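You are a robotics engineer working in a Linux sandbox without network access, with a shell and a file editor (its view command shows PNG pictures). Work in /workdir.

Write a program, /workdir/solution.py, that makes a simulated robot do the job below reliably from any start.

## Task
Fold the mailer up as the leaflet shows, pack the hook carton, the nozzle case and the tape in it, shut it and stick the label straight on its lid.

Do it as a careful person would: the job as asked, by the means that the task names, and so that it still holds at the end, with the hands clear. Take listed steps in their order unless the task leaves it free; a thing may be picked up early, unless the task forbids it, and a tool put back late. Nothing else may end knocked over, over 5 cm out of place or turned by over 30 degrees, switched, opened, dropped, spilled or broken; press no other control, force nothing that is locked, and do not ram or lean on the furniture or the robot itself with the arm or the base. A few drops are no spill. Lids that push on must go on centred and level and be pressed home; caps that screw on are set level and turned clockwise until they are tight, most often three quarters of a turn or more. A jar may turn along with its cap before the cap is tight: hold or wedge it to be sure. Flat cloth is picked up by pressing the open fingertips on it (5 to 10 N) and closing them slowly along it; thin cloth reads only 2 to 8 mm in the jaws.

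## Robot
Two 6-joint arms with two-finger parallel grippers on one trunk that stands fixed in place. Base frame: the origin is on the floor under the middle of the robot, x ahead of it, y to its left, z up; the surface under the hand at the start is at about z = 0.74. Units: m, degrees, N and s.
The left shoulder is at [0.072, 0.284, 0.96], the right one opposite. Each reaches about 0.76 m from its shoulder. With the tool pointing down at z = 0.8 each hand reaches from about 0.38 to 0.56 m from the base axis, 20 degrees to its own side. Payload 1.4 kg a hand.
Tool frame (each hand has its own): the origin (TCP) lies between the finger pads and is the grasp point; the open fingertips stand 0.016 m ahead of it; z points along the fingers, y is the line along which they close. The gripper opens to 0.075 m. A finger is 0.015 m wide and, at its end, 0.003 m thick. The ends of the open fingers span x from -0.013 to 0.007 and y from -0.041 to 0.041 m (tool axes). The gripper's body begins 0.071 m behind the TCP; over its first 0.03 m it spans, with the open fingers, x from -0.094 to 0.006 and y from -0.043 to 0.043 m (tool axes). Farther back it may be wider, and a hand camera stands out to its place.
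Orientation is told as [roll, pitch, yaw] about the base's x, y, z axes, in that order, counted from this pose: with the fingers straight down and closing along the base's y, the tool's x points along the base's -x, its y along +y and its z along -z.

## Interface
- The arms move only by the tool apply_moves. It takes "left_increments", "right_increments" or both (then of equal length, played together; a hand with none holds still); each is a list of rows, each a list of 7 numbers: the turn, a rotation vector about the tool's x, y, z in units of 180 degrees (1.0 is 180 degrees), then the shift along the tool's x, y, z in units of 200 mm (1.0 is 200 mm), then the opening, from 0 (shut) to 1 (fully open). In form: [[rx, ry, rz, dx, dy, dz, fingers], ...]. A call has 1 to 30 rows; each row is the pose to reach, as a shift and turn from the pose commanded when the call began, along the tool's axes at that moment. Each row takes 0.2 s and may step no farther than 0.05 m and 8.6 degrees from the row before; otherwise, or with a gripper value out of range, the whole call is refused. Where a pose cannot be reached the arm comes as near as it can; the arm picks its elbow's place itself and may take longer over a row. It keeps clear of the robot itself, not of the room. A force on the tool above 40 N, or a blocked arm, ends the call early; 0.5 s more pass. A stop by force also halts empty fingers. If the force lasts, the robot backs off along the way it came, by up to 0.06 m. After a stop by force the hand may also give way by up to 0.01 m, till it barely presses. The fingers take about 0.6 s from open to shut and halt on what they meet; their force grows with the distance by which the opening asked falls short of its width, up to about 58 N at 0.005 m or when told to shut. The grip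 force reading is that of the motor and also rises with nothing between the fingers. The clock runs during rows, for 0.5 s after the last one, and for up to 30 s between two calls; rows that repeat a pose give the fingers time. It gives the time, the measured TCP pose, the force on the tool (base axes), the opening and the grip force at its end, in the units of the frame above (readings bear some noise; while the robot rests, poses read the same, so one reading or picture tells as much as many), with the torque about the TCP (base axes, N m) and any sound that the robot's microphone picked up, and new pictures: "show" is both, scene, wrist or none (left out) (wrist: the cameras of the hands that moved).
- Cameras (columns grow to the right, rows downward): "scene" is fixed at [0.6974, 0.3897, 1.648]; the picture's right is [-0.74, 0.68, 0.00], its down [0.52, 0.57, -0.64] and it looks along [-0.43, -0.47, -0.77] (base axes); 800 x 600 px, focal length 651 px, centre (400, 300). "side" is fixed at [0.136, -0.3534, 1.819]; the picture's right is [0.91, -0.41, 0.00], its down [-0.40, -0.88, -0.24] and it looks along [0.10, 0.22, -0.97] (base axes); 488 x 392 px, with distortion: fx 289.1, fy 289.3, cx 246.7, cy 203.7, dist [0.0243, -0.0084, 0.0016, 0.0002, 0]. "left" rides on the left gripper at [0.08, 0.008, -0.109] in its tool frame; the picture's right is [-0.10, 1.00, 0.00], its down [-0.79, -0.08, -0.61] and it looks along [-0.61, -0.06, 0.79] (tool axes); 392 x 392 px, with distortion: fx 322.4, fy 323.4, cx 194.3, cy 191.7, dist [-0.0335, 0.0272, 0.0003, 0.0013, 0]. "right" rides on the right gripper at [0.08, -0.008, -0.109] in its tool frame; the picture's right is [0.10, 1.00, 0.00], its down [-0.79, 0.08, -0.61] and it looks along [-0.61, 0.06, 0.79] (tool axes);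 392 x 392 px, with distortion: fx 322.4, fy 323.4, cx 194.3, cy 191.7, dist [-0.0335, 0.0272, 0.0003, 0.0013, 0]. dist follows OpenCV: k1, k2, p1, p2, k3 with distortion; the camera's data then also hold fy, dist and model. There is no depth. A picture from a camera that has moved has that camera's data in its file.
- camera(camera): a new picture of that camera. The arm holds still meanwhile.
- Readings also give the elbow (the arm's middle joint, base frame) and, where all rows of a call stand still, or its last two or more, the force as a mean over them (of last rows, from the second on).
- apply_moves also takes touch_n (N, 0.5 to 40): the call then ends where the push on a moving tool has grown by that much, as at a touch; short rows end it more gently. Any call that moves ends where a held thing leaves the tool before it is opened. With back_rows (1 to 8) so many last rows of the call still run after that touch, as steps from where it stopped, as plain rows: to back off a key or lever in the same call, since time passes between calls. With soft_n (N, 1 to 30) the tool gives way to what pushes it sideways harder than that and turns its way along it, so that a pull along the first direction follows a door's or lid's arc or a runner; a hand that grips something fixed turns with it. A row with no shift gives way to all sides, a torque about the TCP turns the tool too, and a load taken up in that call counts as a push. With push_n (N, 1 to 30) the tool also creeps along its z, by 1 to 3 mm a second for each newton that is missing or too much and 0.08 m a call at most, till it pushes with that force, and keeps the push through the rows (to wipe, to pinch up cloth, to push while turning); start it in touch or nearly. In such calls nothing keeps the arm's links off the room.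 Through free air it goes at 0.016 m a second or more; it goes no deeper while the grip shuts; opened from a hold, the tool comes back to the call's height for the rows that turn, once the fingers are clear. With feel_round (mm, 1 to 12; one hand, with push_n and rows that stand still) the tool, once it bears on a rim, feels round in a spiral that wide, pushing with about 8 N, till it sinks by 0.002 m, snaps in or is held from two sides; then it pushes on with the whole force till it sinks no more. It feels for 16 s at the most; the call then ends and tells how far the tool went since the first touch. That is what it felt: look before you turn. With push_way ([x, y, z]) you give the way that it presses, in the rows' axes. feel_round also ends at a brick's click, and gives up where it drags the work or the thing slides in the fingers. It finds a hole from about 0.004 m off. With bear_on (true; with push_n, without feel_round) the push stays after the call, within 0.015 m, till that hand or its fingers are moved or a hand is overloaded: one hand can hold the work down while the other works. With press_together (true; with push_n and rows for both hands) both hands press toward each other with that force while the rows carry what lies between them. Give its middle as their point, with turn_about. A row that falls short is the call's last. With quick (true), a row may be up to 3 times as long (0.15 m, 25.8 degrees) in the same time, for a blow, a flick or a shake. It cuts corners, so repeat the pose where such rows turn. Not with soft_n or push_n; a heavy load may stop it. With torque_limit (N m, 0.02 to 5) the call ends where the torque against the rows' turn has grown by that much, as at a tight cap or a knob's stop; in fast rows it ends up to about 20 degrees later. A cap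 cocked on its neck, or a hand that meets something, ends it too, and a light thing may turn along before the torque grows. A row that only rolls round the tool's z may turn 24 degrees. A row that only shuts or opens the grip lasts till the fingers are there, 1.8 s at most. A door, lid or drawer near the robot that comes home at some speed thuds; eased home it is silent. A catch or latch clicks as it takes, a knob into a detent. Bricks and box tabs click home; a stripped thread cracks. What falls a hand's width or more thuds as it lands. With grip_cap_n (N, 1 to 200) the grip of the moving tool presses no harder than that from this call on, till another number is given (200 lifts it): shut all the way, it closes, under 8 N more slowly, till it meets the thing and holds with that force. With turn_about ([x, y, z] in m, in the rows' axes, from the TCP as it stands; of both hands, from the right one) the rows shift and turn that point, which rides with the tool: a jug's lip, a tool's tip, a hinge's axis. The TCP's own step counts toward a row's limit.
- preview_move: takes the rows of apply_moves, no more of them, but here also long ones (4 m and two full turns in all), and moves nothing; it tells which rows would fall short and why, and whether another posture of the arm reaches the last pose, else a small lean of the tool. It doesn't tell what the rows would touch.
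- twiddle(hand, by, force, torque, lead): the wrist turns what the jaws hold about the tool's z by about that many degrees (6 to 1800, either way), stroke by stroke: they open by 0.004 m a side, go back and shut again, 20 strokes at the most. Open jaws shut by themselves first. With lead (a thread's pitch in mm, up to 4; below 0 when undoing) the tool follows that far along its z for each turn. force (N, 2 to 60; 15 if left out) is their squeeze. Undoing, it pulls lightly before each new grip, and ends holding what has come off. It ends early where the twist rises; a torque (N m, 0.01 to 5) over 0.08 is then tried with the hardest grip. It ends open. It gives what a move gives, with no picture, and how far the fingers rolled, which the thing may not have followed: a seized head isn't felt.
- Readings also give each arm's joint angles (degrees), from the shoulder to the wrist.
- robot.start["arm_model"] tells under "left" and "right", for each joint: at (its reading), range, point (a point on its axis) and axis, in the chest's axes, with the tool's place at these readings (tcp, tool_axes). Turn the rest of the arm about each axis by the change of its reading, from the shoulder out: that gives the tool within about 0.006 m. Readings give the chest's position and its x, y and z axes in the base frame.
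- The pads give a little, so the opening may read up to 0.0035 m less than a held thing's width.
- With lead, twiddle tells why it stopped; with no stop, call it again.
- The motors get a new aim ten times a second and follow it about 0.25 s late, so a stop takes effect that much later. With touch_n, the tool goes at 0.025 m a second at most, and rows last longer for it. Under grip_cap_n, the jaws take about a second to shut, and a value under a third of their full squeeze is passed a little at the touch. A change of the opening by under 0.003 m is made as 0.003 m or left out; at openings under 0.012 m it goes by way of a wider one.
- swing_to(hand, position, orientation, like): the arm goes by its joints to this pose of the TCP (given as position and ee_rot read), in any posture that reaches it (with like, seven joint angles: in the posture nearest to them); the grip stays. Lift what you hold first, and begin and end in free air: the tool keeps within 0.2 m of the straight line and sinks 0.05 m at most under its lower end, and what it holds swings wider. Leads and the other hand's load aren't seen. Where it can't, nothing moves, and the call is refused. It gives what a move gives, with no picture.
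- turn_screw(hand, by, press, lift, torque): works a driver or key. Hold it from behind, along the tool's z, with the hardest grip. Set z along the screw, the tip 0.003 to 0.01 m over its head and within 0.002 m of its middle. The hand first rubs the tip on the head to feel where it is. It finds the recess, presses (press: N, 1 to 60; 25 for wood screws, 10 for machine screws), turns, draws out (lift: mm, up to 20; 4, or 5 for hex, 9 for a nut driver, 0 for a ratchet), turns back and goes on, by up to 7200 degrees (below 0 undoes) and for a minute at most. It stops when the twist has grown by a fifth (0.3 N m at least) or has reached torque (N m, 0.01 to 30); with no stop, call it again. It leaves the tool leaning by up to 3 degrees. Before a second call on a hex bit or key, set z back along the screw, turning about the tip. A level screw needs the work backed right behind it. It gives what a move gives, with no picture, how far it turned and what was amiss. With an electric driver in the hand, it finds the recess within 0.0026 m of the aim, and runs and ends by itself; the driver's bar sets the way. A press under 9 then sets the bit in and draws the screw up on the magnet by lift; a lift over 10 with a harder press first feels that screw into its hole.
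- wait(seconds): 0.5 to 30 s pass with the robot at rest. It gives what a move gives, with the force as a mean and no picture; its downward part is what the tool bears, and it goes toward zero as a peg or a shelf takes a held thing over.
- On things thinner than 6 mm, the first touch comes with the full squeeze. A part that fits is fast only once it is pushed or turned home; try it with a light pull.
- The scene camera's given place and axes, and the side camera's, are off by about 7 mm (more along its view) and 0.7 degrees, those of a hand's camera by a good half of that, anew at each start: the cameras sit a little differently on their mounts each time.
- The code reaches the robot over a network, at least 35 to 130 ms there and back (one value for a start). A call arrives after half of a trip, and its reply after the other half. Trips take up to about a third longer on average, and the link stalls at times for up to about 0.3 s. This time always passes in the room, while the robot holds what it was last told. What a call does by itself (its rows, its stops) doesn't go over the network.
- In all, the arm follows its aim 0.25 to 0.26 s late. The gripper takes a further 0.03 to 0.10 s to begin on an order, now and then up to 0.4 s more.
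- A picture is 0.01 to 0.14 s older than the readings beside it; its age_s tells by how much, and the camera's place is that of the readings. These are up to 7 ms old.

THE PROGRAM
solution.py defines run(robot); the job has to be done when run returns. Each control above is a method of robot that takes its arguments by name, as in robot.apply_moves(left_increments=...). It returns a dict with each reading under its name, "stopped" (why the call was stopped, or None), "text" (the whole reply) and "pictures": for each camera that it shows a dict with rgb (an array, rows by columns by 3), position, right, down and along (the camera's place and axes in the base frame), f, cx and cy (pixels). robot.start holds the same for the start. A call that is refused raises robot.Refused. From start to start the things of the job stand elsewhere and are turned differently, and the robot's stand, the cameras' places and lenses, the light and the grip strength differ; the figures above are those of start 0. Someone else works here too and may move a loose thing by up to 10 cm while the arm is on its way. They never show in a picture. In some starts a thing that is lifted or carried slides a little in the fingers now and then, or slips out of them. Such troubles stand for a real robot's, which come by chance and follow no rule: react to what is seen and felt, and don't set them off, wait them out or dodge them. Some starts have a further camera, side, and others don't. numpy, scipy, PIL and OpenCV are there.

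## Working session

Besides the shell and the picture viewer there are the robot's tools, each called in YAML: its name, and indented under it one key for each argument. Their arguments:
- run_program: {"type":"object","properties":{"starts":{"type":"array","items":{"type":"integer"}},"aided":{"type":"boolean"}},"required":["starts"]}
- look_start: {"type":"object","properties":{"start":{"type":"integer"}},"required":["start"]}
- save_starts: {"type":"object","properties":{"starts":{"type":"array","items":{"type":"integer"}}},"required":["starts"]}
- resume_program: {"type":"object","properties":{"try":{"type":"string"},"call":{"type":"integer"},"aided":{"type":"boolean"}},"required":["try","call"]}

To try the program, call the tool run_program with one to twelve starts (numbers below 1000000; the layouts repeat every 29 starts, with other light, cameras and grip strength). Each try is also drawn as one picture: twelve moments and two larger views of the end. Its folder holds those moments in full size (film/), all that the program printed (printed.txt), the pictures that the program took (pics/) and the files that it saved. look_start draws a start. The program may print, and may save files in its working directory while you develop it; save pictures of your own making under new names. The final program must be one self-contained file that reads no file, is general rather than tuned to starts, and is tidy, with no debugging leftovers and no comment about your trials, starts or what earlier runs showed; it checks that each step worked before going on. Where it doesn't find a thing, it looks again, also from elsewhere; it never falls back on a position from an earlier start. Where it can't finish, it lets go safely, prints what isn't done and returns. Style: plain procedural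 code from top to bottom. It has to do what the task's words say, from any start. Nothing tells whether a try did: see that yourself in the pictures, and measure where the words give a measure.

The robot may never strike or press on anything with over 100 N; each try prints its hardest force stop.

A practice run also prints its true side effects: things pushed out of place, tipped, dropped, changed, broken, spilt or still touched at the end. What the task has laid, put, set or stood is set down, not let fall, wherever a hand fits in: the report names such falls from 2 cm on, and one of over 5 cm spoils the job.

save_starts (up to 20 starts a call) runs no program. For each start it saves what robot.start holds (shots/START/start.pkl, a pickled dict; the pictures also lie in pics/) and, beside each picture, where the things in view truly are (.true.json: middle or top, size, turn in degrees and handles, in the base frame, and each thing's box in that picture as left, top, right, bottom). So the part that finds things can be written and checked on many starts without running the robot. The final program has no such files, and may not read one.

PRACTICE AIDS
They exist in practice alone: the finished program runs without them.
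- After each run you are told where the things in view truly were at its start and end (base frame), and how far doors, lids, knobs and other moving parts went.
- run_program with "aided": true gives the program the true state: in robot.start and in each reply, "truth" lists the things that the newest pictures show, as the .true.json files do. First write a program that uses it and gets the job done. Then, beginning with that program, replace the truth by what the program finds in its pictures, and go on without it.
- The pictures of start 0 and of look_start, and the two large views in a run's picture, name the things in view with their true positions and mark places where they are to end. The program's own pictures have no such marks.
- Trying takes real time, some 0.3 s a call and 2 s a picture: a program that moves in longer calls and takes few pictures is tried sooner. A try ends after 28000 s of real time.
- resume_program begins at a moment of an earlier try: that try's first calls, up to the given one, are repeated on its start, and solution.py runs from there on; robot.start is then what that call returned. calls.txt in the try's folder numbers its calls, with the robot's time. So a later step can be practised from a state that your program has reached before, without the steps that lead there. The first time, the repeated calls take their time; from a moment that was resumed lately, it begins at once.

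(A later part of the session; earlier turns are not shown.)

```bash
cd /workdir; cat mk.sh; wc -l src/*.py dev/devlib.py; cat src/a_base.py src/b_cam.py
```

```text
#!/bin/bash
cd /workdir; cat src/*.py dev/devlib.py ${1:-dev/e1.py} > solution.py; python3 -m py_compile solution.py
  246 src/a_base.py
  242 src/b_cam.py
  110 src/c_frame.py
   47 src/d_model.py
  235 src/d_see.py
  112 src/d_spot.py
   93 src/d_z_place.py
   92 src/e_walls.py
  230 src/f_sides.py
  103 src/g_pack.py
  163 src/h_lid.py
  144 src/i_label.py
  156 dev/devlib.py
 1973 total
"""Fold a roll-end mailer, pack three things in it, shut it and label it.

Lengths are in metres unless a name or comment says mm; angles are in degrees.
The mailer's frame has its origin on the table under the middle of the base panel,
u toward the lid, v to the left and z up.
"""
import re
from collections import namedtuple
from types import SimpleNamespace

import cv2
import numpy as np
from scipy.ndimage import map_coordinates
from scipy.optimize import least_squares
from scipy.spatial.transform import Rotation

HANDS = ("left", "right")
SIGN = {"left": 1, "right": -1}
OTHER = {"left": "right", "right": "left"}
TABLE = 0.74
JAW = 0.075
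STIFFNESS = 4.5  # of an arm against an upward push at its stiffest, N per mm
JOINT_STIFFNESS = np.array([250, 350, 170, 15, 14, 11])  # N m per radian
X, Y, Z = np.eye(3)
DOWN = np.diag([-1.0, 1.0, -1.0])
TIP = np.array([0.0, 0.0, 0.016])
LIMITS = np.array([[-148, 173], [-88, 118], [25, 175], [-88, 88], [2, 178], [-118, 118]], float)
UPPER_ARM, FOREARM, WRIST_LINK = 0.264, (0.245, 0.06), 0.074
WRIST = np.array([-0.044, 0.0, -0.1663])

S = SimpleNamespace()


class Failed(Exception):
    """A step that did not work and cannot be made good."""


# ---------------------------------------------------------------- geometry

def turn(axis, degrees):
    """Rotation matrix about a unit axis."""
    return cv2.Rodrigues(np.asarray(axis, float) * np.radians(degrees))[0]


def turn_of(R):
    """Rotation vector of a matrix, in degrees."""
    return Rotation.from_matrix(R).as_rotvec(degrees=True)


def unit(v):
    return np.asarray(v, float) / np.linalg.norm(v)


def from_angles(angles):
    return Rotation.from_euler("xyz", angles, degrees=True).as_matrix() @ DOWN


# ---------------------------------------------------------------- arms

def joints(hand, p, R):
    """Joint angles for a tool pose; beyond the arm's length, those of the stretched arm."""
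    s = SIGN[hand]
    wrist = p + R @ WRIST - [0.06, 0.3 * s, 0.96]
    heading = np.arctan2(wrist[1], wrist[0])
    out = np.array([np.cos(heading), np.sin(heading), 0.0])
    across = np.array([-out[1], out[0], 0.0])
    pitch = np.arctan2(R[:, 2] @ out, R[2, 2]) % (2 * np.pi)
    link = np.sin(pitch) * out + np.cos(pitch) * Z
    hinge = np.cos(pitch) * -out + np.sin(pitch) * Z
    end = wrist - WRIST_LINK * link
    r, h, fore = end @ out - 0.02, end[2], np.hypot(*FOREARM)
    cosine = (r * r + h * h - UPPER_ARM ** 2 - fore ** 2) / (2 * UPPER_ARM * fore)
    bend = np.arccos(np.clip(cosine, -1, 1))
    shoulder = np.arctan2(r, h) - np.arctan2(fore * np.sin(bend), UPPER_ARM + fore * np.cos(bend))
    elbow = bend + np.arctan2(FOREARM[1], FOREARM[0])
    lean = np.pi / 2 + s * np.arcsin(np.clip(R[:, 2] @ across, -1, 1))
    roll = s * np.arctan2(-R[:, 1] @ hinge, -R[:, 0] @ hinge)
    return np.degrees([-s * heading, shoulder, elbow, pitch - shoulder - elbow, lean, roll])


def arm_chain(hand, q):
    """Points along the arm from its shoulder to its wrist at these joint angles, and the tool's axes."""
    s = SIGN[hand]
    R = turn(Z, -s * q[0])
    chain = [np.array([0.06, 0.3 * s, 0.96]) + 0.02 * R[:, 0]]
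    for angle, bulge, link in zip(q[1:4], (0, FOREARM[1], 0.055), (UPPER_ARM * Z, FOREARM[0] * Z - FOREARM[1] * X, WRIST_LINK * Z)):
        R = R @ turn(Y, angle)
        chain += [chain[-1] + R @ [-bulge, 0, 0.06], chain[-1] + R @ link]
    return chain, R @ turn(X, -s * (q[4] - 90)) @ turn(Z, -s * q[5])


def tool_pose(hand, q):
    chain, R = arm_chain(hand, q)
    return chain[-1] - R @ WRIST, R


def room(hand, p, R):
    """Degrees left to the nearest joint limit at this pose."""
    q = joints(hand, p, R)
    return min((q - LIMITS[:, 0]).min(), (LIMITS[:, 1] - q).min())


def reachable(hand, p, R):
    """Whether the joints allow this pose, with the gripper and its camera clear of the robot's platform and shoulders."""
    points = p + np.array([[-0.044, 0, -0.09], [-0.044, 0, -0.16], [-0.044, 0, -0.2], [0.07, 0, -0.12]]) @ R.T
    points[:, 1] = np.abs(points[:, 1])
    gaps = [np.linalg.norm(np.maximum(np.abs(points - centre) - half, 0), axis=1)
            for centre, half in (([0, 0, 0.82], [0.15, 0.432, 0.03]), ([0.06, 0.3, 0.92], [0.05, 0.05, 0.08]))]
    return room(hand, *read_pose(hand, p, R)) > 3 and (np.array(gaps) > [0.068, 0.068, 0.068, 0.05]).all()


def true_pose(hand, p, R, errors=None):
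    """Where the tool really is when the motors read this pose.

    The errors are six joint offsets, a shift of the arm's foot (mm) and the sag of two joints.
    """
    e = S.errors[hand] if errors is None else errors
    q = joints(hand, p, R)
    beyond = p - tool_pose(hand, q)[0] if q[2] < LIMITS[2, 0] else 0
    q = q + e[:6]
    q[2] += e[9] * np.sin(np.radians(q[1] + q[2]))
    q[3] += e[10] * np.sin(np.radians(q[1] + q[2] + q[3]))
    p, R = tool_pose(hand, q)
    return p + beyond + e[6:9] / 1000, R


def read_pose(hand, p, R):
    """The pose to command so that the tool really gets to this one."""
    aim_p, aim_R = p, R
    for _ in range(3):
        got_p, got_R = true_pose(hand, aim_p, aim_R)
        aim_p, aim_R = aim_p + p - got_p, R @ got_R.T @ aim_R
    return aim_p, Rotation.from_matrix(aim_R).as_matrix()


def reading(hand):
    return np.array(S.last[hand + "_position"]), from_angles(S.last[hand + "_ee_rot"])


def where(hand):
    """The true pose of the TCP now."""
    return true_pose(hand, *reading(hand))


def aim(hand):
    """The true pose that the hand was last sent to."""
    return true_pose(hand, *S.command[hand])


def rows_between(ways, step, swing):
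    """Cut each hand's list of (place, axes, opening) into equally many short rows."""
    rows = {hand: [] for hand in ways}
    now = {hand: aim(hand) for hand in ways}
    for index in range(max(len(way) for way in ways.values())):
        goal = {hand: way[min(index, len(way) - 1)] for hand, way in ways.items()}
        shift = {hand: goal[hand][0] - now[hand][0] for hand in ways}
        spin = {hand: turn_of(goal[hand][1] @ now[hand][1].T) for hand in ways}
        count = max(max(np.linalg.norm(shift[h]) / step, np.linalg.norm(spin[h]) / swing) for h in ways)
        count = max(1, int(np.ceil(count - 0.01)))
        for hand in ways:
            for part in np.arange(1, count + 1) / count:
                pose = now[hand][0] + part * shift[hand], turn(spin[hand], part) @ now[hand][1]
                rows[hand].append((*read_pose(hand, *pose), goal[hand][2]))
            now[hand] = goal[hand][:2]
    return rows


def send(rows, **options):
    """One call of up to 30 rows. Tells why it stopped early, if it did."""
    increments = {}
    for hand in rows:
        p0, R0 = S.command[hand]
        increments[hand + "_increments"] = [
            [*(turn_of(R0.T @ R) / 180), *(R0.T @ (p - p0) / 0.2), float(np.clip(opening / JAW, 0, 1))]
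            for p, R, opening in rows[hand]]
    S.last = S.robot.apply_moves(**increments, **options)
    S.heard += re.findall(r"click|thud", S.last["text"])
    stopped = S.last["stopped"]
    for hand in rows:
        p, R, S.opening[hand] = rows[hand][-1]
        short = hand + " hand out of reach" in S.last["text"]
        S.command[hand] = reading(hand) if S.last["stopped"] or short else (p, R)
        stopped = "out of reach" if short else stopped
    if S.last["stopped"]:
        # A stop also takes the load off the idle hand, which may be holding the mailer down.
        for hand in set(HANDS) - set(rows):
            before, S.command[hand] = aim(hand), reading(hand)
            if np.linalg.norm(before[0] - aim(hand)[0]) > 0.004 and "left the tool" in stopped:
                send(rows_between({hand: [(*before, S.opening[hand])]}, 0.01, 5))
    return stopped


def move(ways, step=0.035, swing=7.5, rest=0, holding=False, **options):
    """Take one or both hands through their waypoints; False if they stopped or fell short.

    Card that slips off the fingers ends a call; unless a thing is being held, the move then goes on.
    """
    rows = rows_between(ways, step, swing)
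    rows = {hand: way + way[-1:] * rest for hand, way in rows.items()}
    while all(rows.values()):
        S.stopped = send({hand: way[:30] for hand, way in rows.items()}, **options)
        slipped = re.search(r"row (\d+).*left the tool", S.stopped or "")
        if slipped and not holding:
            ahead = {hand: way[int(slipped[1]) - 1:] for hand, way in rows.items()}
            rows = rows_between({hand: [(*true_pose(hand, p, R), opening) for p, R, opening in way]
                                 for hand, way in ahead.items()}, step, swing)
        elif S.stopped:
            return False
        else:
            rows = {hand: way[30:] for hand, way in rows.items()}
    return True


def go(hand, p, R, opening=None, **options):
    return move({hand: [(p, R, S.opening[hand] if opening is None else opening)]}, **options)


def travel(goals, **options):
    """Take hands through free air to their waypoints by turning each joint evenly."""
    ways = {}
    for hand, (p, R, opening) in goals.items():
        between = np.linspace(joints(hand, *aim(hand)), joints(hand, p, R), 5)[1:-1]
        ways[hand] = [(*tool_pose(hand, q), opening) for q in between] + [(p, R, opening)]
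    return move(ways, step=0.045, **options)


def park_pose(hand):
    return np.array([0.29, 0.38 * SIGN[hand], 0.97]), DOWN, S.opening[hand]


def park(*hands):
    travel({hand: park_pose(hand) for hand in hands})


def begin(robot):
    S.robot, S.last, S.heard = robot, robot.start, []
    S.command = {hand: reading(hand) for hand in HANDS}
    S.opening = {hand: S.last[hand + "_opening"] for hand in HANDS}
    S.errors = {hand: np.zeros(17) for hand in HANDS}
    S.fixed = {name: camera_of(picture) for name, picture in robot.start["pictures"].items() if name not in HANDS}
    S.folds, S.locked, S.mount = dict.fromkeys(HINGES, 0.0), set(), {}
    for hand in HANDS:
        camera, (p, R) = camera_of(robot.start["pictures"][hand]), reading(hand)
        S.mount[hand] = camera._replace(p=R.T @ (camera.p - p), R=R.T @ camera.R)


# ---------------------------------------------------------------- cameras

Camera = namedtuple("Camera", "p R focal centre dist")
View = namedtuple("View", "name camera rgb hands")


def camera_of(picture):
    axes = Rotation.from_matrix(np.column_stack([picture[k] for k in ("right", "down", "along")])).as_matrix()
    return Camera(np.array(picture["position"], float), axes,
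                  np.array([picture["f"], picture.get("fy", picture["f"])]),
                  np.array([picture["cx"], picture["cy"]]), np.array(picture.get("dist", np.zeros(5)), float))


def nudged(camera, change):
    """The camera shifted (mm) and turned (degrees) along its parent's axes."""
    return camera._replace(p=camera.p + change[:3] / 1000, R=turn(change[3:], 1) @ camera.R)


def hand_camera(hand, read, errors=None):
    e = S.errors[hand] if errors is None else errors
    p, R = true_pose(hand, *read, e)
    mount = nudged(S.mount[hand], e[11:])
    return mount._replace(p=p + R @ mount.p, R=R @ mount.R)


def project(camera, points):
    """Pixels of points; those behind the camera or far outside its view land off the picture."""
    local = (points - camera.p) @ camera.R
    depth = np.maximum(local[..., 2], 1e-3)
    x, y = np.clip(local[..., 0] / depth, -1.5, 1.5), np.clip(local[..., 1] / depth, -1.5, 1.5)
    k1, k2, p1, p2, k3 = camera.dist
    r2 = x * x + y * y
    gain = 1 + r2 * (k1 + r2 * (k2 + r2 * k3))
    bent = np.stack([x * gain + 2 * p1 * x * y + p2 * (r2 + 2 * x * x),
                     y * gain + p1 * (r2 + 2 * y * y) + 2 * p2 * x * y], -1)
    return bent * camera.focal + camera.centre


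def look(name):
    rgb = S.robot.camera(camera=name)["pictures"][name]["rgb"]
    camera = hand_camera(name, reading(name)) if name in HANDS else S.fixed[name]
    return View(name, camera, rgb, {hand: (*where(hand), S.last[hand + "_opening"]) for hand in HANDS})


def top_view(view, centre, z, half, cell):
    """The picture laid onto a level plane: rows run along x, columns along y. Also where it has data."""
    steps = np.arange(-round(half / cell), round(half / cell) + 1) * cell
    x, y = np.meshgrid(centre[0] + steps, centre[1] + steps, indexing="ij")
    pixels = project(view.camera, np.stack([x, y, np.full_like(x, z)], -1)).astype(np.float32)
    seen = ((pixels >= 0) & (pixels <= np.array(view.rgb.shape[1::-1]) - 1)).all(-1)
    return cv2.remap(view.rgb, pixels[..., 0], pixels[..., 1], cv2.INTER_LINEAR).astype(np.float32), seen


# ---------------------------------------------------------------- the flat blank

BOARD = 0.003
# Left half of the blank's outline (u, v in mm), in runs that have card on their right.
OUTLINE = [
    [(-118.5, 11), (-118.5, 89)],
    [(-116.5, 91), (-114.8, 115.3), (-100.6, 139.5), (-60, 139.5)],
    [(-55.1, 143), (-55.1, 158)],
    [(-51.2, 160), (-47.8, 227.3), (-42, 227.3)],
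    [(-14, 227.3), (14, 227.3)],
    [(42, 227.3), (47.8, 227.3), (51.2, 160)],
    [(55.1, 158), (55.1, 143)],
    [(60, 139.5), (100.6, 139.5), (114.8, 115.3), (115.7, 104)],
    [(127.4, 102.8), (135.4, 113.6), (148.6, 126.4), (165.3, 138), (196.8, 138), (216.5, 84)],
    [(226, 77.5), (263, 77.5), (272.6, 74.4), (279.5, 67.4), (282.8, 58), (282.8, 0)]]
SLOTS = [[(17, 84.5), (39, 84.5)], [(39, 89), (17, 89)], [(-39, 84.5), (-17, 84.5)], [(-17, 89), (-39, 89)]]


def frame_of(pose):
    """Origin and axes of the mailer from its x, y and yaw."""
    return np.array([pose[0], pose[1], TABLE]), turn(Z, pose[2])


def outline_points(pose):
    """Points along the flat blank's upper edge, and the way out of the card at each."""
    points, normals = [], []
    for line in OUTLINE + SLOTS:
        for a, b in zip(np.array(line[:-1], float), np.array(line[1:], float)):
            length, along = np.linalg.norm(b - a), unit(b - a)
            count = max(1, int((length - 3) / 4))
            for distance in 1.5 + (length - 3) * (np.arange(count) + 0.5) / count:
                for mirror in ([1, 1, 1], [1, -1, 1]):
                    points.append(np.r_[(a + distance * along) / 1000, BOARD] * mirror)
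                    normals.append(np.r_[-along[1], along[0], 0] * mirror)
    origin, axes = frame_of(pose)
    return np.array(points) @ axes.T + origin, np.array(normals) @ axes.T


def find_blank(views):
    """Rough x, y and yaw of the blank, by sliding its shape over the card-coloured part of the table."""
    cell, half, centre = 0.005, 0.7, (0.4, 0.0)
    votes = 0
    for view in views:
        rgb, seen = top_view(view, centre, TABLE, half, cell)
        warmth, bright = np.log((rgb[..., 0] + 5) / (rgb[..., 2] + 5)), rgb.mean(-1)
        lit = seen & (bright > 70)
        warmth -= np.percentile(warmth[lit], 25)
        votes = votes + (lit & (warmth > 0.25) & (warmth < 0.9)) * 1.0 - (lit & (warmth < 0.18) & (bright < 215))
    side = np.array([corner for line in OUTLINE for corner in line]) / 1000
    shape = np.vstack([side, side[::-1] * [1, -1]])
    best = (-np.inf, None)
    for yaw in range(-60, 61, 2):
        inside = np.zeros((131, 131), np.uint8)
        cv2.fillPoly(inside, [np.int32((shape @ turn(Z, yaw)[:2, :2].T / cell + 65)[:, ::-1] * 16)], 1, shift=4)
        rim = cv2.dilate(inside, np.ones((11, 11), np.uint8)) - inside
        score = cv2.filter2D(np.float32(votes), -1, np.float32(inside) - 1.5 * rim, borderType=cv2.BORDER_CONSTANT)
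        row, column = np.unravel_index(score.argmax(), score.shape)
        if score.max() / inside.sum() > best[0]:
            best = (score.max() / inside.sum(), np.r_[centre + np.array([row, column]) * cell - half, yaw])
    return best


def fit_outline(view, pose, reach=40):
    """The camera's true place that puts the blank's outline on its edges in the picture.

    Gives the camera, the covariance of its place (mm, degrees) and how many edge points agree.
    """
    smooth = cv2.GaussianBlur(np.float32(view.rgb), (0, 0), 0.7)
    warmth, bright = smooth[..., 0] - smooth[..., 2], smooth.mean(-1)
    points, normals = outline_points(pose)
    change = np.zeros(6)
    for span in [r for r in (40, 25, 15, 8, 5, 3, 3) if r <= reach]:
        camera = nudged(view.camera, change)
        pixels = project(camera, points)
        along = project(camera, points + 0.001 * np.cross(normals, Z)) - pixels
        out = np.c_[-along[:, 1], along[:, 0]] / (np.linalg.norm(along, axis=1, keepdims=True) + 1e-9)
        out *= np.sign(((project(camera, points + 0.001 * normals) - pixels) * out).sum(1, keepdims=True))
        offsets = np.arange(-span - 3, span + 3.01, 0.5)
        line = (pixels[:, None] + offsets[:, None] * out[:, None])[..., ::-1].transpose(2, 0, 1)
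        warm, light = (map_coordinates(layer, line, order=1, cval=np.nan) for layer in (warmth, bright))
        drop = np.nan_to_num((warm[:, 4:-8] - warm[:, 8:-4]) * (light[:, 12:] > 70) * (light[:, :-12] > 90))
        shift, strength = peak(drop, offsets[6:-6])
        found = strength > 15
        if found.sum() < 20:
            return view.camera, None, 0
        edge = (pixels + shift[:, None] * out)[found]

        def misses(x):
            return ((project(nudged(view.camera, x), points[found]) - edge) * out[found]).sum(1)

        prior = np.diag([1 / 20 ** 2] * 3 + [1 / 6 ** 2] * 3) * max(1, span / 3) ** 3
        change, covariance = robust_steps(misses, change, prior, max(0.5, span / 5))
    return nudged(view.camera, change), covariance, int((np.abs(misses(change)) < 0.7).sum())


def peak(profiles, offsets):
    """Place and height of each row's highest value; no height where that lies at an end."""
    rows, top = np.arange(len(profiles)), profiles.argmax(1)
    inner = np.clip(top, 1, profiles.shape[1] - 2)
    before, height, after = (profiles[rows, inner + k] for k in (-1, 0, 1))
    fraction = np.clip(0.5 * (before - after) / np.minimum(before + after - 2 * height, -1e-6), -1, 1)
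    return offsets[inner] + fraction * (offsets[1] - offsets[0]), height * (top == inner)


def robust_steps(misses, x, prior, scale, count=4):
    """Gauss-Newton steps that give little weight to misses far over the scale."""
    for _ in range(count):
        miss = misses(x)
        slopes = np.column_stack([(misses(x + 0.01 * e) - miss) / 0.01 for e in np.eye(len(x))])
        weight = 1 / (1 + (miss / scale) ** 2)
        normal = slopes.T @ (weight[:, None] * slopes) + prior
        x = x - np.linalg.solve(normal, slopes.T @ (weight * miss) + prior @ x)
    return x, np.linalg.inv(normal)


# ---------------------------------------------------------------- calibration

FINGERTIPS = np.array([[0.006, -0.039, 0.016], [0.006, 0.039, 0.016]])
ERROR_SIZES = np.array([2] * 6 + [6] * 3 + [0.7] * 2 + [4] * 3 + [0.7] * 3, float)


def fingertip_pixels(hand, views):
    """The ends of the open fingers: they stay dark while the background changes."""
    lightest = np.sort([np.float32(view.rgb).mean(-1) for view in views], 0)[-len(views) // 3]
    tips = []
    for guess in project(S.mount[hand], FINGERTIPS):
        left, top = np.int32(guess) - 40
        patch = cv2.resize(lightest[top:top + 85, left:left + 80], None, fx=4, fy=4, interpolation=cv2.INTER_CUBIC)
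        dark = patch < (np.percentile(patch, 3) + np.median(patch[:100])) / 2
        _, labels, boxes, _ = cv2.connectedComponentsWithStats(np.uint8(dark))
        finger = 1 + boxes[1:, cv2.CC_STAT_AREA].argmax()
        end = boxes[finger, cv2.CC_STAT_TOP]
        tips.append([left + (np.where(labels[end + 8] == finger)[0].mean() + 0.5) / 4 - 0.5, top + end / 4 - 0.5])
    return np.array(tips)


def viewing_poses(hand, pose):
    """Tool poses of many kinds from which the hand's camera sees much of the blank."""
    s, (origin, axes) = SIGN[hand], frame_of(pose)
    poses = []
    for u, v, yaw, ahead, inward in [
            (50, 70, -15, 0, 0), (60, 30, 20, -25, 0), (30, 60, 45, 15, 10), (80, 60, 60, -10, 30), (20, 20, 85, 0, 0),
            (40, 60, 90, 30, -5), (60, 90, 115, -10, -10), (70, 20, 110, 10, 35), (40, 100, 55, 5, -20)]:
        R = axes @ turn(Y, -ahead) @ turn(X, -s * inward) @ turn(Z, -s * yaw) @ DOWN
        target = origin + axes @ [u / 1000, s * v / 1000, 0]
        toward_shoulder = unit([0.06, 0.3 * s, TABLE] - target)
        sight = R @ [-0.5, 0, 0.866]
        for retreat in np.arange(0, 0.16, 0.02):
            camera = target + retreat * toward_shoulder + sight * 0.25 / sight[2]
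            p = camera - R @ S.mount[hand].p
            if room(hand, p, R) > 5 and camera[0] > 0.2 and p[2] > TABLE + 0.09:
                poses.append((p, R))
                break
    return poses


def survey(hand, pose):
    """Look at the blank from all round; for each view the reading and the camera's place in the mailer's frame."""
    origin, axes = frame_of(pose)
    views, sightings = [], []
    for p, R in viewing_poses(hand, pose):
        go(hand, p, R, JAW, step=0.045, rest=1)
        views.append(look(hand))
        camera, covariance, count = fit_outline(views[-1], pose)
        if count >= 50:
            spread = np.kron(np.eye(2), axes)
            covariance = spread.T @ covariance @ spread * 0.3 + np.diag([1.0] * 3 + [0.04] * 3)
            sightings.append((reading(hand), axes.T @ (camera.p - origin), axes.T @ camera.R,
                              np.linalg.cholesky(np.linalg.inv(covariance)).T))
    go(hand, *park_pose(hand), step=0.045)
    return sightings, fingertip_pixels(hand, views)


def calibrate(pose, surveys):
    """Set both arms' errors from their surveys, and give the mailer's pose in the frame that they then share."""
    def misses(x):
        origin, axes = frame_of(pose + x[:3] * [0.001, 0.001, 1])
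        parts = [x[:3] / [15, 15, 2]]
        for hand, errors in zip(HANDS, x[3:].reshape(2, -1)):
            sightings, tips = surveys[hand]
            parts += [errors / ERROR_SIZES, (project(nudged(S.mount[hand], errors[11:]), FINGERTIPS) - tips).ravel() / 0.5]
            for read, p, R, weight in sightings:
                camera = hand_camera(hand, read, errors)
                parts.append(weight @ np.r_[(axes.T @ (camera.p - origin) - p) * 1000, turn_of(axes.T @ camera.R @ R.T)])
        return np.concatenate(parts)

    fit = least_squares(misses, np.zeros(37), loss="soft_l1", f_scale=2.0, diff_step=None, max_nfev=25)
    S.errors = dict(zip(HANDS, fit.x[3:].reshape(2, -1)))
    return pose + fit.x[:3] * [0.001, 0.001, 1]
```

```bash
cd /workdir; cat src/c_frame.py src/d_model.py src/d_see.py
```

```text
# ---------------------------------------------------------------- poses in the mailer's frame

def stance(yaw=0.0, ahead=0.0, out=0.0):
    """Axes of the left tool in the mailer's frame.

    From pointing down with the camera toward the robot, it is turned about the vertical (90 puts the camera
    inward), leans outward and then points so far ahead.
    """
    return turn(Y, -ahead) @ turn(X, -out) @ turn(Z, yaw) @ DOWN


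def at(hand, point, axes, opening=0.0, finger=0, pose=None):
    """Waypoint that puts the fingertips (or with finger 1 or -1, that one's pad) at a point.

    Point and opening are in mm, in the frame of the mailer or of the given pose. All is told as for the left hand
    and mirrored for the right.
    """
    origin, frame = frame_of(S.pose if pose is None else pose)
    mirror = np.diag([1, SIGN[hand], 1])
    p = (np.array(point) - finger * opening / 2 * axes[:, 1]) / 1000 - axes @ TIP
    return origin + frame @ mirror @ p, frame @ mirror @ axes @ mirror, opening / 1000


def trace(hand, way, pose=None, **options):
    """Take the fingertips along waypoints, each given as for at()."""
    return move({hand: [at(hand, *stop, pose=pose) for stop in way]}, **options)


def polar(angle, along, above=0.0):
    """Level distance from a crease and height of a point on a panel that is folded up by this angle."""
    c, s = np.cos(np.radians(angle)), np.sin(np.radians(angle))
    return along * c - above * s, 1.5 + along * s + above * c


def lag(hand):
    """How far the fingertips are held back from where they were sent (mm, told as for the left hand)."""
    (p, R), (aim_p, aim_R) = where(hand), aim(hand)
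    return frame_of(S.pose)[1].T @ (p + R @ TIP - aim_p - aim_R @ TIP) * 1000 * [1, SIGN[hand], 1]


def tip_height(hand):
    p, R = where(hand)
    return ((p + R @ TIP)[2] - TABLE) * 1000


def bear_down(force, *hands):
    """Lower or raise the hands till each presses down with about that force."""
    for _ in range(14):
        missing = {hand: force - S.last[hand + "_ft_force"][2] for hand in hands}
        if max(map(abs, missing.values())) < 2.5:
            break
        move({hand: [(aim(hand)[0] - Z * missing[hand] / STIFFNESS / 1000, aim(hand)[1], S.opening[hand])]
              for hand in hands}, step=0.005)


def lean_on(hand, force=16):
    """Press what the hand holds straight down on the table, by loading each joint with its share of the force."""
    q, missing = joints(hand, *reading(hand)), Z * force
    slopes = np.array([tool_pose(hand, q + 0.01 * e)[0] - tool_pose(hand, q)[0] for e in np.eye(6)]) / np.radians(0.01)
    for _ in range(3):
        q = q - np.degrees(slopes @ missing / JOINT_STIFFNESS)
        go(hand, *true_pose(hand, *tool_pose(hand, q)), step=0.01, swing=3)
        missing = Z * (force - S.last[hand + "_ft_force"][2]) * 0.7
        if missing[2] < 2.5:
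            break
    rep("lean", hand)  #dev


def hold(hand, u, v, axes):
    """Pin the card to the table with the fingertips."""
    travel({hand: at(hand, (u, v, 70), axes)})
    trace(hand, [((u, v, 14), axes)])
    trace(hand, [((u, v, 3), axes)], step=0.006)
    bear_down(13, hand)


def feel_table(hand, stop):
    """Press a fingertip on the table at this stop, and tell how far over the stop the table is felt (mm)."""
    point, *rest = stop
    trace(hand, [(np.add(point, [0, 0, 12]), *rest)])
    trace(hand, [stop], step=0.005)
    start = tip_height(hand) - lag(hand)[2]
    bear_down(13, hand)
    return tip_height(hand) - start


def lift_edge(hand, u, v, length, top=48, opening=55):
    """Pry a flat side panel off the table: one pad pushes on its cut edge and takes it up briskly by friction.

    While the edge is on the pad it holds the fingers back, which tells that it came along.
    """
    def pad(out, z):
        return (u, v + out, z), stance(0, 3, 8), opening, 1

    trace(hand, [pad(10, 50)])
    for push in (14, 17, 11, 20):
        floor = feel_table(hand, pad(10, 0))
        trace(hand, [pad(9, floor - 0.5), pad(-push, floor - 0.5)], step=0.005)
        arc = [polar(angle, length) for angle in np.linspace(0, top, 4)[1:]]
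        trace(hand, [pad(out - length - push, floor + z - 2.5) for out, z in arc], step=0.02)
        held = lag(hand)[1] > 6.5
        print("lift: floor %.1f held %.1f" % (floor, lag(hand)[1]))  #dev
        trace(hand, [pad(12, 45)])
        if held:
            return
    raise Failed("a panel does not come off the table")


def pause(seconds):
    S.last = S.robot.wait(seconds=seconds)
# ---------------------------------------------------------------- the mailer as hinged panels

def both_sides(half):
    return half + [(u, -v) for u, v in half[::-1]]


# Each panel: the one it hangs on, the way from its crease to its end, how far out that crease lies, and its
# outline in the flat blank (mm). Side panels are given for the left and mirrored.
MIDDLE_PANELS = {
    "front": ("base", (-1, 0), 54, both_sides([(-54, 90), (-118.5, 90), (-118.5, 10), (-113, 8.5), (-109.5, 4)])),
    "back": ("base", (1, 0), 54, both_sides([(54, 90), (118.5, 90)])),
    "lid": ("back", (1, 0), 118.5, both_sides([(118.5, 82.5), (223, 82.5)])),
    "flap": ("lid", (1, 0), 223, both_sides([(223, 77.5), (263, 77.5), (272.6, 74.4), (279.5, 67.4), (282.8, 58)]))}
SIDE_PANELS = {
    "front ear": ("front", 90, [(-116.5, 90), (-114.8, 115.3), (-100.6, 139.5), (-60, 139.5), (-56, 90)]),
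    "back ear": ("back", 90, [(56, 90), (60, 139.5), (100.6, 139.5), (114.8, 115.3), (116.5, 90)]),
    "wing": ("lid", 82.5, [(120, 82.5), (127.4, 102.8), (135.4, 113.6), (148.6, 126.4), (165.3, 138), (196.8, 138),
                           (217, 82.5)]),
    "outer": ("base", 93.3, [(-55.1, 93.3), (-55.1, 158.4), (55.1, 158.4), (55.1, 93.3)]),
    "top": ("outer", 158.4, [(-51.2, 158.4), (-51.2, 165.1), (51.2, 165.1), (51.2, 158.4)]),
    "inner": ("top", 165.1, [(-51, 165.1), (-47.8, 227.3), (47.8, 227.3), (51, 165.1)])}
PANELS = {"base": (None, None, 0, both_sides([(-54, 93.3), (54, 93.3)])), **MIDDLE_PANELS}
for _hand in HANDS:
    for _name, (_parent, _crease, _outline) in SIDE_PANELS.items():
        PANELS[_hand + " " + _name] = (_parent if _parent in PANELS else _hand + " " + _parent, (0, SIGN[_hand]),
                                       _crease, [(u, v * SIGN[_hand]) for u, v in _outline[::SIGN[_hand]]])


def placings(folds):
    """For each panel the turn and shift (mm) that take it from the flat blank to its place in the mailer's frame."""
    placed = {"base": (np.eye(3), np.zeros(3))}
    for name, (parent, way, crease, _) in list(PANELS.items())[1:]:
        R, p = placed[parent]
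        hinge = np.array([way[0] * crease, way[1] * crease, 1.5])
        fold = turn([way[1], -way[0], 0], folds.get(name, 0))
        placed[name] = R @ fold, p + R @ (hinge - fold @ hinge)
    return placed


def grip(panel, folds, uv, slant, opening=0.0):
    """Stop that pinches a left panel at a point of the flat blank.

    Seen on the flat blank, the hand comes from the left, or by the slant from the lid's side.
    """
    R, p = placings(folds)[panel]
    back = R @ [np.sin(np.radians(slant)), np.cos(np.radians(slant)), 0]
    return R @ np.r_[uv, 1.5] + p, np.column_stack([np.cross(R[:, 2], back), -R[:, 2], -back]), opening


# ---------------------------------------------------------------- seeing the mailer

HINGES = list(PANELS)[1:]
Edges = namedtuple("Edges", "panel flat pixels out free weight")


def panel_tables():
    """A map of the flat blank that tells the panel at each mm, and points along all panels' outlines."""
    flat, marks = np.full((440, 500), -1, np.int8), []
    for index, (*_, outline) in enumerate(PANELS.values()):
        corners = np.array(outline, float)
        cv2.fillPoly(flat, [np.int32((corners + [130, 250])[:, ::-1] * 16)], index, shift=4)
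        sense = np.sign(cv2.contourArea(np.float32(corners), oriented=True))
        for a, b in zip(corners, np.roll(corners, -1, 0)):
            count, along = int(np.linalg.norm(b - a) / 5), unit(b - a)
            marks += [(index, *(a + (b - a) * (k + 0.5) / count), 1.5, sense * along[1], -sense * along[0], 0)
                      for k in range(count)]
    marks = np.array(marks)
    return flat, np.int32(marks[:, 0]), marks[:, 1:4], marks[:, 4:]


FLAT_MAP, MARK_PANEL, MARK_AT, MARK_OUT = panel_tables()


def panels_at(state):
    """Turn and shift (mm) of each panel, from the mailer's x, y, z, roll, pitch and yaw and its folds."""
    axes = turn(Z, state[5]) @ turn([state[3], state[4], 0], 1)
    R, p = map(np.array, zip(*placings(dict(zip(HINGES, state[6:]))).values()))
    return axes @ R, p @ axes.T + state[:3] + [0, 0, TABLE * 1000]


def first_hit(panels, eye, targets):
    """For the ray to each target: how far before it the first panel lies (mm), and the target's height over that."""
    R, p = panels
    start, end = np.einsum("pi,pij->pj", eye - p, R)[:, None], (targets - p[:, None]) @ R
    part = (1.5 - start[..., 2]) / (end[..., 2] - start[..., 2] + 1e-9)
    u, v = (np.clip(start[..., k] + part * (end[..., k] - start[..., k]) + shift + 0.5, 0, size - 1).astype(int)
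            for k, shift, size in zip((0, 1), (130, 250), FLAT_MAP.shape))
    part = np.where((FLAT_MAP[u, v] == np.arange(len(R))[:, None]) & (part > 0), part, np.inf)
    height = np.abs(end[part.argmin(0), np.arange(len(targets)), 2] - 1.5)
    return (1 - part.min(0)) * np.linalg.norm(targets - eye, axis=1), height


def block(xs, ys, zs):
    return np.array([(x, y, z) for x in xs for y in ys for z in zs]) / 1000


def robot_mask(view):
    """Where in the picture the arms may hide something."""
    mask = np.zeros(view.rgb.shape[:2], np.uint8)
    for hand, (p, R, opening) in view.hands.items():
        half = opening * 500
        parts = [np.vstack([block((-8, 8), (s * half - s, s * (half + 4)), [17]),
                            block((-38, 8), (s * half - s, s * (half + 13)), [-16]),
                            block((-64, 8), (s * half - s, s * (half + 25)), [-45, -70])]) for s in (1, -1)]
        parts.append(block((-96, 10), (-52, 52), (-105, -60)))
        if hand != view.name:
            parts += [block((-75, -13), (-31, 31), (-205, -100)), block((-10, 98), (-18, 18), (-135, -102))]
            chain = arm_chain(hand, joints(hand, p, R))[0]
            for centre in np.vstack([np.linspace(a, b, 6) for a, b in zip(chain, chain[1:])]):
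                depth = (centre - view.camera.p) @ view.camera.R[:, 2]
                if depth > 0.08 and view.name not in HANDS:
                    cv2.circle(mask, np.int32(project(view.camera, centre)).tolist(), int(0.048 * view.camera.focal[0] / depth), 1, -1)
        for part in parts:
            points = part @ R.T + p
            points = points[(points - view.camera.p) @ view.camera.R[:, 2] > 0.01]
            if len(points) > 2:
                cv2.fillConvexPoly(mask, cv2.convexHull(np.int32(project(view.camera, points))), 1)
    return cv2.dilate(mask, np.ones((7, 7) if view.name in HANDS else (5, 5), np.uint8)) > 0


def layers(view):
    """The picture's warmth and brightness, blank where the arms are."""
    smooth = cv2.GaussianBlur(np.float32(view.rgb), (0, 0), 0.7)
    smooth[robot_mask(view)] = np.nan
    return np.dstack([smooth[..., 0] - smooth[..., 2], smooth.mean(-1)])


def card_colour(warm, light):
    return np.clip((warm / (light + 10) - 0.22) / 0.15, 0, 1)


def seen_edges(camera, panels, marks):
    """Those marks that lie on an outline of the card as this camera sees it."""
    panel, eye = MARK_PANEL[marks], camera.p * 1000
    R, p = panels[0][panel], panels[1][panel]
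    points, outward = np.einsum("nij,nj->ni", R, MARK_AT[marks]) + p, np.einsum("nij,nj->ni", R, MARK_OUT[marks])
    rays, along = points - eye, np.cross(outward, R[:, :, 2])
    face = -np.sign((outward * rays).sum(1) * (R[:, :, 2] * rays).sum(1))[:, None]
    points += 1.5 * face * R[:, :, 2]
    aside = np.cross(along, rays)
    aside *= np.sign((aside * (outward + face * R[:, :, 2])).sum(1, keepdims=True)) / np.linalg.norm(aside, axis=1)[:, None]
    wide = 1 + 2 * np.linalg.norm(rays, axis=1, keepdims=True) / camera.focal[0]
    before, height = first_hit(panels, eye, np.vstack([points - aside, points + 2.5 * aside, points - wide * aside]))
    (inside, outside, farther), (own, gap, _) = before.reshape(3, -1), height.reshape(3, -1)
    free = np.isinf(outside)
    pixels = project(camera, points / 1000)
    step = project(camera, (points + along) / 1000) - pixels
    length = np.linalg.norm(step, axis=1) + 1e-9
    out = np.c_[-step[:, 1], step[:, 0]] / length[:, None]
    out *= np.sign(((project(camera, (points + aside) / 1000) - pixels) * out).sum(1, keepdims=True))
    keep = ((inside < 0) | (own < 2.6)) & (free | (outside < 0) & (gap > 5))
    keep &= np.isfinite(farther) & (rays @ camera.R[:, 2] > 40)
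    edges = Edges(panel, MARK_AT[marks] + 1.5 * face * Z, pixels, out, free, np.minimum(1, length * 1.5))
    return Edges(*(field[keep] for field in edges))


def find_edges(picture, edges, span):
    """Search across each edge for so many pixels: where the card ends, and how clearly (0 to 1; nan where hidden)."""
    if not len(edges.pixels):
        return np.zeros(0), np.zeros(0)
    offsets, along = np.arange(-span - 3, span + 3.01, 0.5), edges.out[:, ::-1] * [-1, 1]
    line = edges.pixels[:, None] + offsets[:, None] * edges.out[:, None]
    warm, light = np.mean([cv2.remap(picture, np.float32(line + k * along[:, None]), None, cv2.INTER_LINEAR,
                                     borderValue=(np.nan,) * 4) for k in (-1.5, 0, 1.5)], 0).transpose(2, 0, 1)
    card = card_colour(warm, light)
    ending = (warm[:, 4:-8] - warm[:, 8:-4]) / (0.14 * light[:, :-12] + 5) * card[:, :-12] * (1 - 0.7 * card[:, 12:])
    shading = np.abs(np.log((light[:, 4:-8] + 10) / (light[:, 8:-4] + 10))) / 0.1 * card[:, :-12] * card[:, 12:]
    response = np.maximum(ending, np.tanh(shading / 1.5) * np.where(edges.free, 0.6, 1)[:, None])
    hidden = np.isnan(response[:, len(offsets) // 2 - 6])
    shift, strength = peak(np.nan_to_num(response) * (1 - 0.2 * (offsets[6:-6] / span) ** 2), offsets[6:-6])
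    return shift, np.where(hidden, np.nan, np.clip(strength, 0, 1))


def agreement(cameras, pictures, state, marks, span=2):
    """How many of the marks' edges the pictures show, less a share of those that they ought to show."""
    panels, total = panels_at(state), 0
    for camera, picture in zip(cameras, pictures):
        edges = seen_edges(camera, panels, marks)
        total += np.nansum(edges.weight * (find_edges(picture, edges, span)[1] - np.where(edges.free, 0.45, 0.35)))
    return total


def fit_mailer(views, guess, doubt):
    """The mailer's state that puts its edges on those in the pictures, from a guess and its doubt.

    Each camera may be a little off. Gives the state and the share of its outline that was found.
    """
    pictures, count, marks = [layers(view) for view in views], len(guess), np.arange(len(MARK_AT))
    sizes = np.concatenate([doubt] + [[2] * 3 + [0.5] * 3 if view.name in HANDS else [1] * 3 + [0.03] * 3 for view in views])
    x = np.zeros(len(sizes))

    def cameras(x):
        return [nudged(view.camera, change) for view, change in zip(views, x[count:].reshape(-1, 6))]

    def settle(x, reach):
        panels, matches, shares = panels_at(guess + x[:count]), [], np.zeros(2)
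        for camera, picture in zip(cameras(x), pictures):
            edges = seen_edges(camera, panels, marks)
            scale = camera.focal[0] / max(200, np.linalg.norm(panels[1][0] - camera.p * 1000))
            span = max(2, round(reach * scale))
            shift, strength = find_edges(picture, edges, span)
            use = (strength > 0.4) & (edges.free | (reach < 7))
            noise = np.hypot(0.4, np.where(edges.free, 0.5, 1.2) * scale) + (span - 2) / 4
            matches.append((edges.panel[use], edges.flat[use], (edges.pixels + shift[:, None] * edges.out)[use],
                            (edges.out * (np.sqrt(strength * edges.weight) / noise)[:, None])[use]))
            shares += (edges.free & use).sum(), (edges.free & ~np.isnan(strength)).sum()

        def misses(x):
            R, p = panels_at(guess + x[:count])
            return np.concatenate([
                ((project(camera, (np.einsum("nij,nj->ni", R[panel], flat) + p[panel]) / 1000) - found) * out).sum(1)
                for camera, (panel, flat, found, out) in zip(cameras(x), matches)])

        return robust_steps(misses, x, np.diag(4 / sizes ** 2), 1.0, 2)[0], shares[0] / max(shares[1], 40)

    def scan(x, hinge):
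        index, below = 6 + HINGES.index(hinge), {hinge}
        for name, (parent, *_) in PANELS.items():
            below |= {name} if parent in below else set()
        moved = marks[np.isin(MARK_PANEL, [list(PANELS).index(name) for name in below])]
        changes = np.r_[-108:-20:4, -20:20:1 if hinge in ("back", "lid") else 2, 20:109:4]
        changes = changes[np.abs(guess[index] + changes - 45) < 75]
        moved, views_now, trial = moved[::1 + len(moved) // 150], cameras(x), np.tile(x, (len(changes), 1))
        trial[:, index] = changes
        merit = [agreement(views_now, pictures, guess + row[:count], moved) for row in trial]
        return trial[np.argmax(merit - 12 * changes ** 2 / (changes ** 2 + 400))]

    for reach in (24, 16, 10, 6, 4):
        x, share = settle(x, reach)
    for hinge in HINGES:
        if doubt[6 + HINGES.index(hinge)] > 4:
            x = scan(x, hinge)
    for reach in (5, 3, 2, 2):
        x, share = settle(x, reach)
    S.cameras = cameras(x)  #dev
    return guess + x[:count], share


def search_mailer(views, state):
    """The state shifted and turned to where most of the mailer lies on card in the pictures."""
    R, p = (part[MARK_PANEL] for part in panels_at(state))
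    origin = np.r_[state[:2], 0]
    points = (np.einsum("nij,nj->ni", R, MARK_AT - 5 * MARK_OUT) + p - origin)[::5]
    shifts = np.array([(x, y, 0) for x in range(-128, 129, 8) for y in range(-128, 129, 8)])
    cards, best = [np.nan_to_num(card_colour(*layers(view).transpose(2, 0, 1)), nan=0.5) for view in views], (0, state)
    for yaw in range(-40, 41, 5):
        moved = (points @ turn(Z, yaw).T + shifts[:, None] + origin) / 1000
        score = sum(cv2.remap(card, np.float32(project(view.camera, moved)), None, cv2.INTER_NEAREST, borderValue=0.5).mean(1)
                    for view, card in zip(views, cards))
        if score.max() > best[0]:
            best = score.max(), state + np.r_[shifts[score.argmax()], 0, 0, yaw, np.zeros(len(HINGES))]
    return best[1]


VIEWPOINTS = {"side": ((-30, 165, 140), stance(-60, 5, 22), 75), "front": ((-70, 72, 160), stance(0, 28, 0), 75),
              "above": ((-25, 45, 150), stance(-90, 5, 8), 75), "lid": ((0, 85, 150), stance(-90, 5, -8), 75)}


def locate(*hands, worked=(), viewpoint="side"):
    """Bring these hands' cameras to the mailer and measure its pose and folds. Gives the views by name.

    Worked holds the folds that were just made, with the angles that they should have.
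    """
    S.folds.update(worked)
    doubt = np.r_[10, 10, 0.7, 1, 1, 4, [0.1 if hinge in S.locked else 8 if hinge in worked else
                                         3 if abs(S.folds[hinge]) > 4 else 1 for hinge in HINGES]]
    for _ in range(3):
        if hands:
            travel({hand: at(hand, *VIEWPOINTS[viewpoint]) for hand in hands})
        views = [look(name) for name in (*S.fixed, *HANDS)]
        guess = np.r_[S.pose[:2] * 1000, 0, 0, 0, S.pose[2], [S.folds[hinge] for hinge in HINGES]]
        state, share = fit_mailer(views, guess, doubt)
        if share < 0.75:
            print("wide search, share %.2f" % share)  #dev
            wide = fit_mailer(views, search_mailer(views, guess), np.where(doubt == 3, 8, doubt))
            state, share = max((state, share), wide, key=lambda fit: fit[1])
        S.share, S.state = share, state  #dev
        if share > 0.55:
            S.pose, S.folds = np.r_[state[:2] / 1000, state[5]], dict(zip(HINGES, state[6:]))
            if np.linalg.norm(state[:2] - guess[:2]) < 45:
                return {view.name: view for view in views}
    raise Failed("the mailer is not seen as it should be")
```

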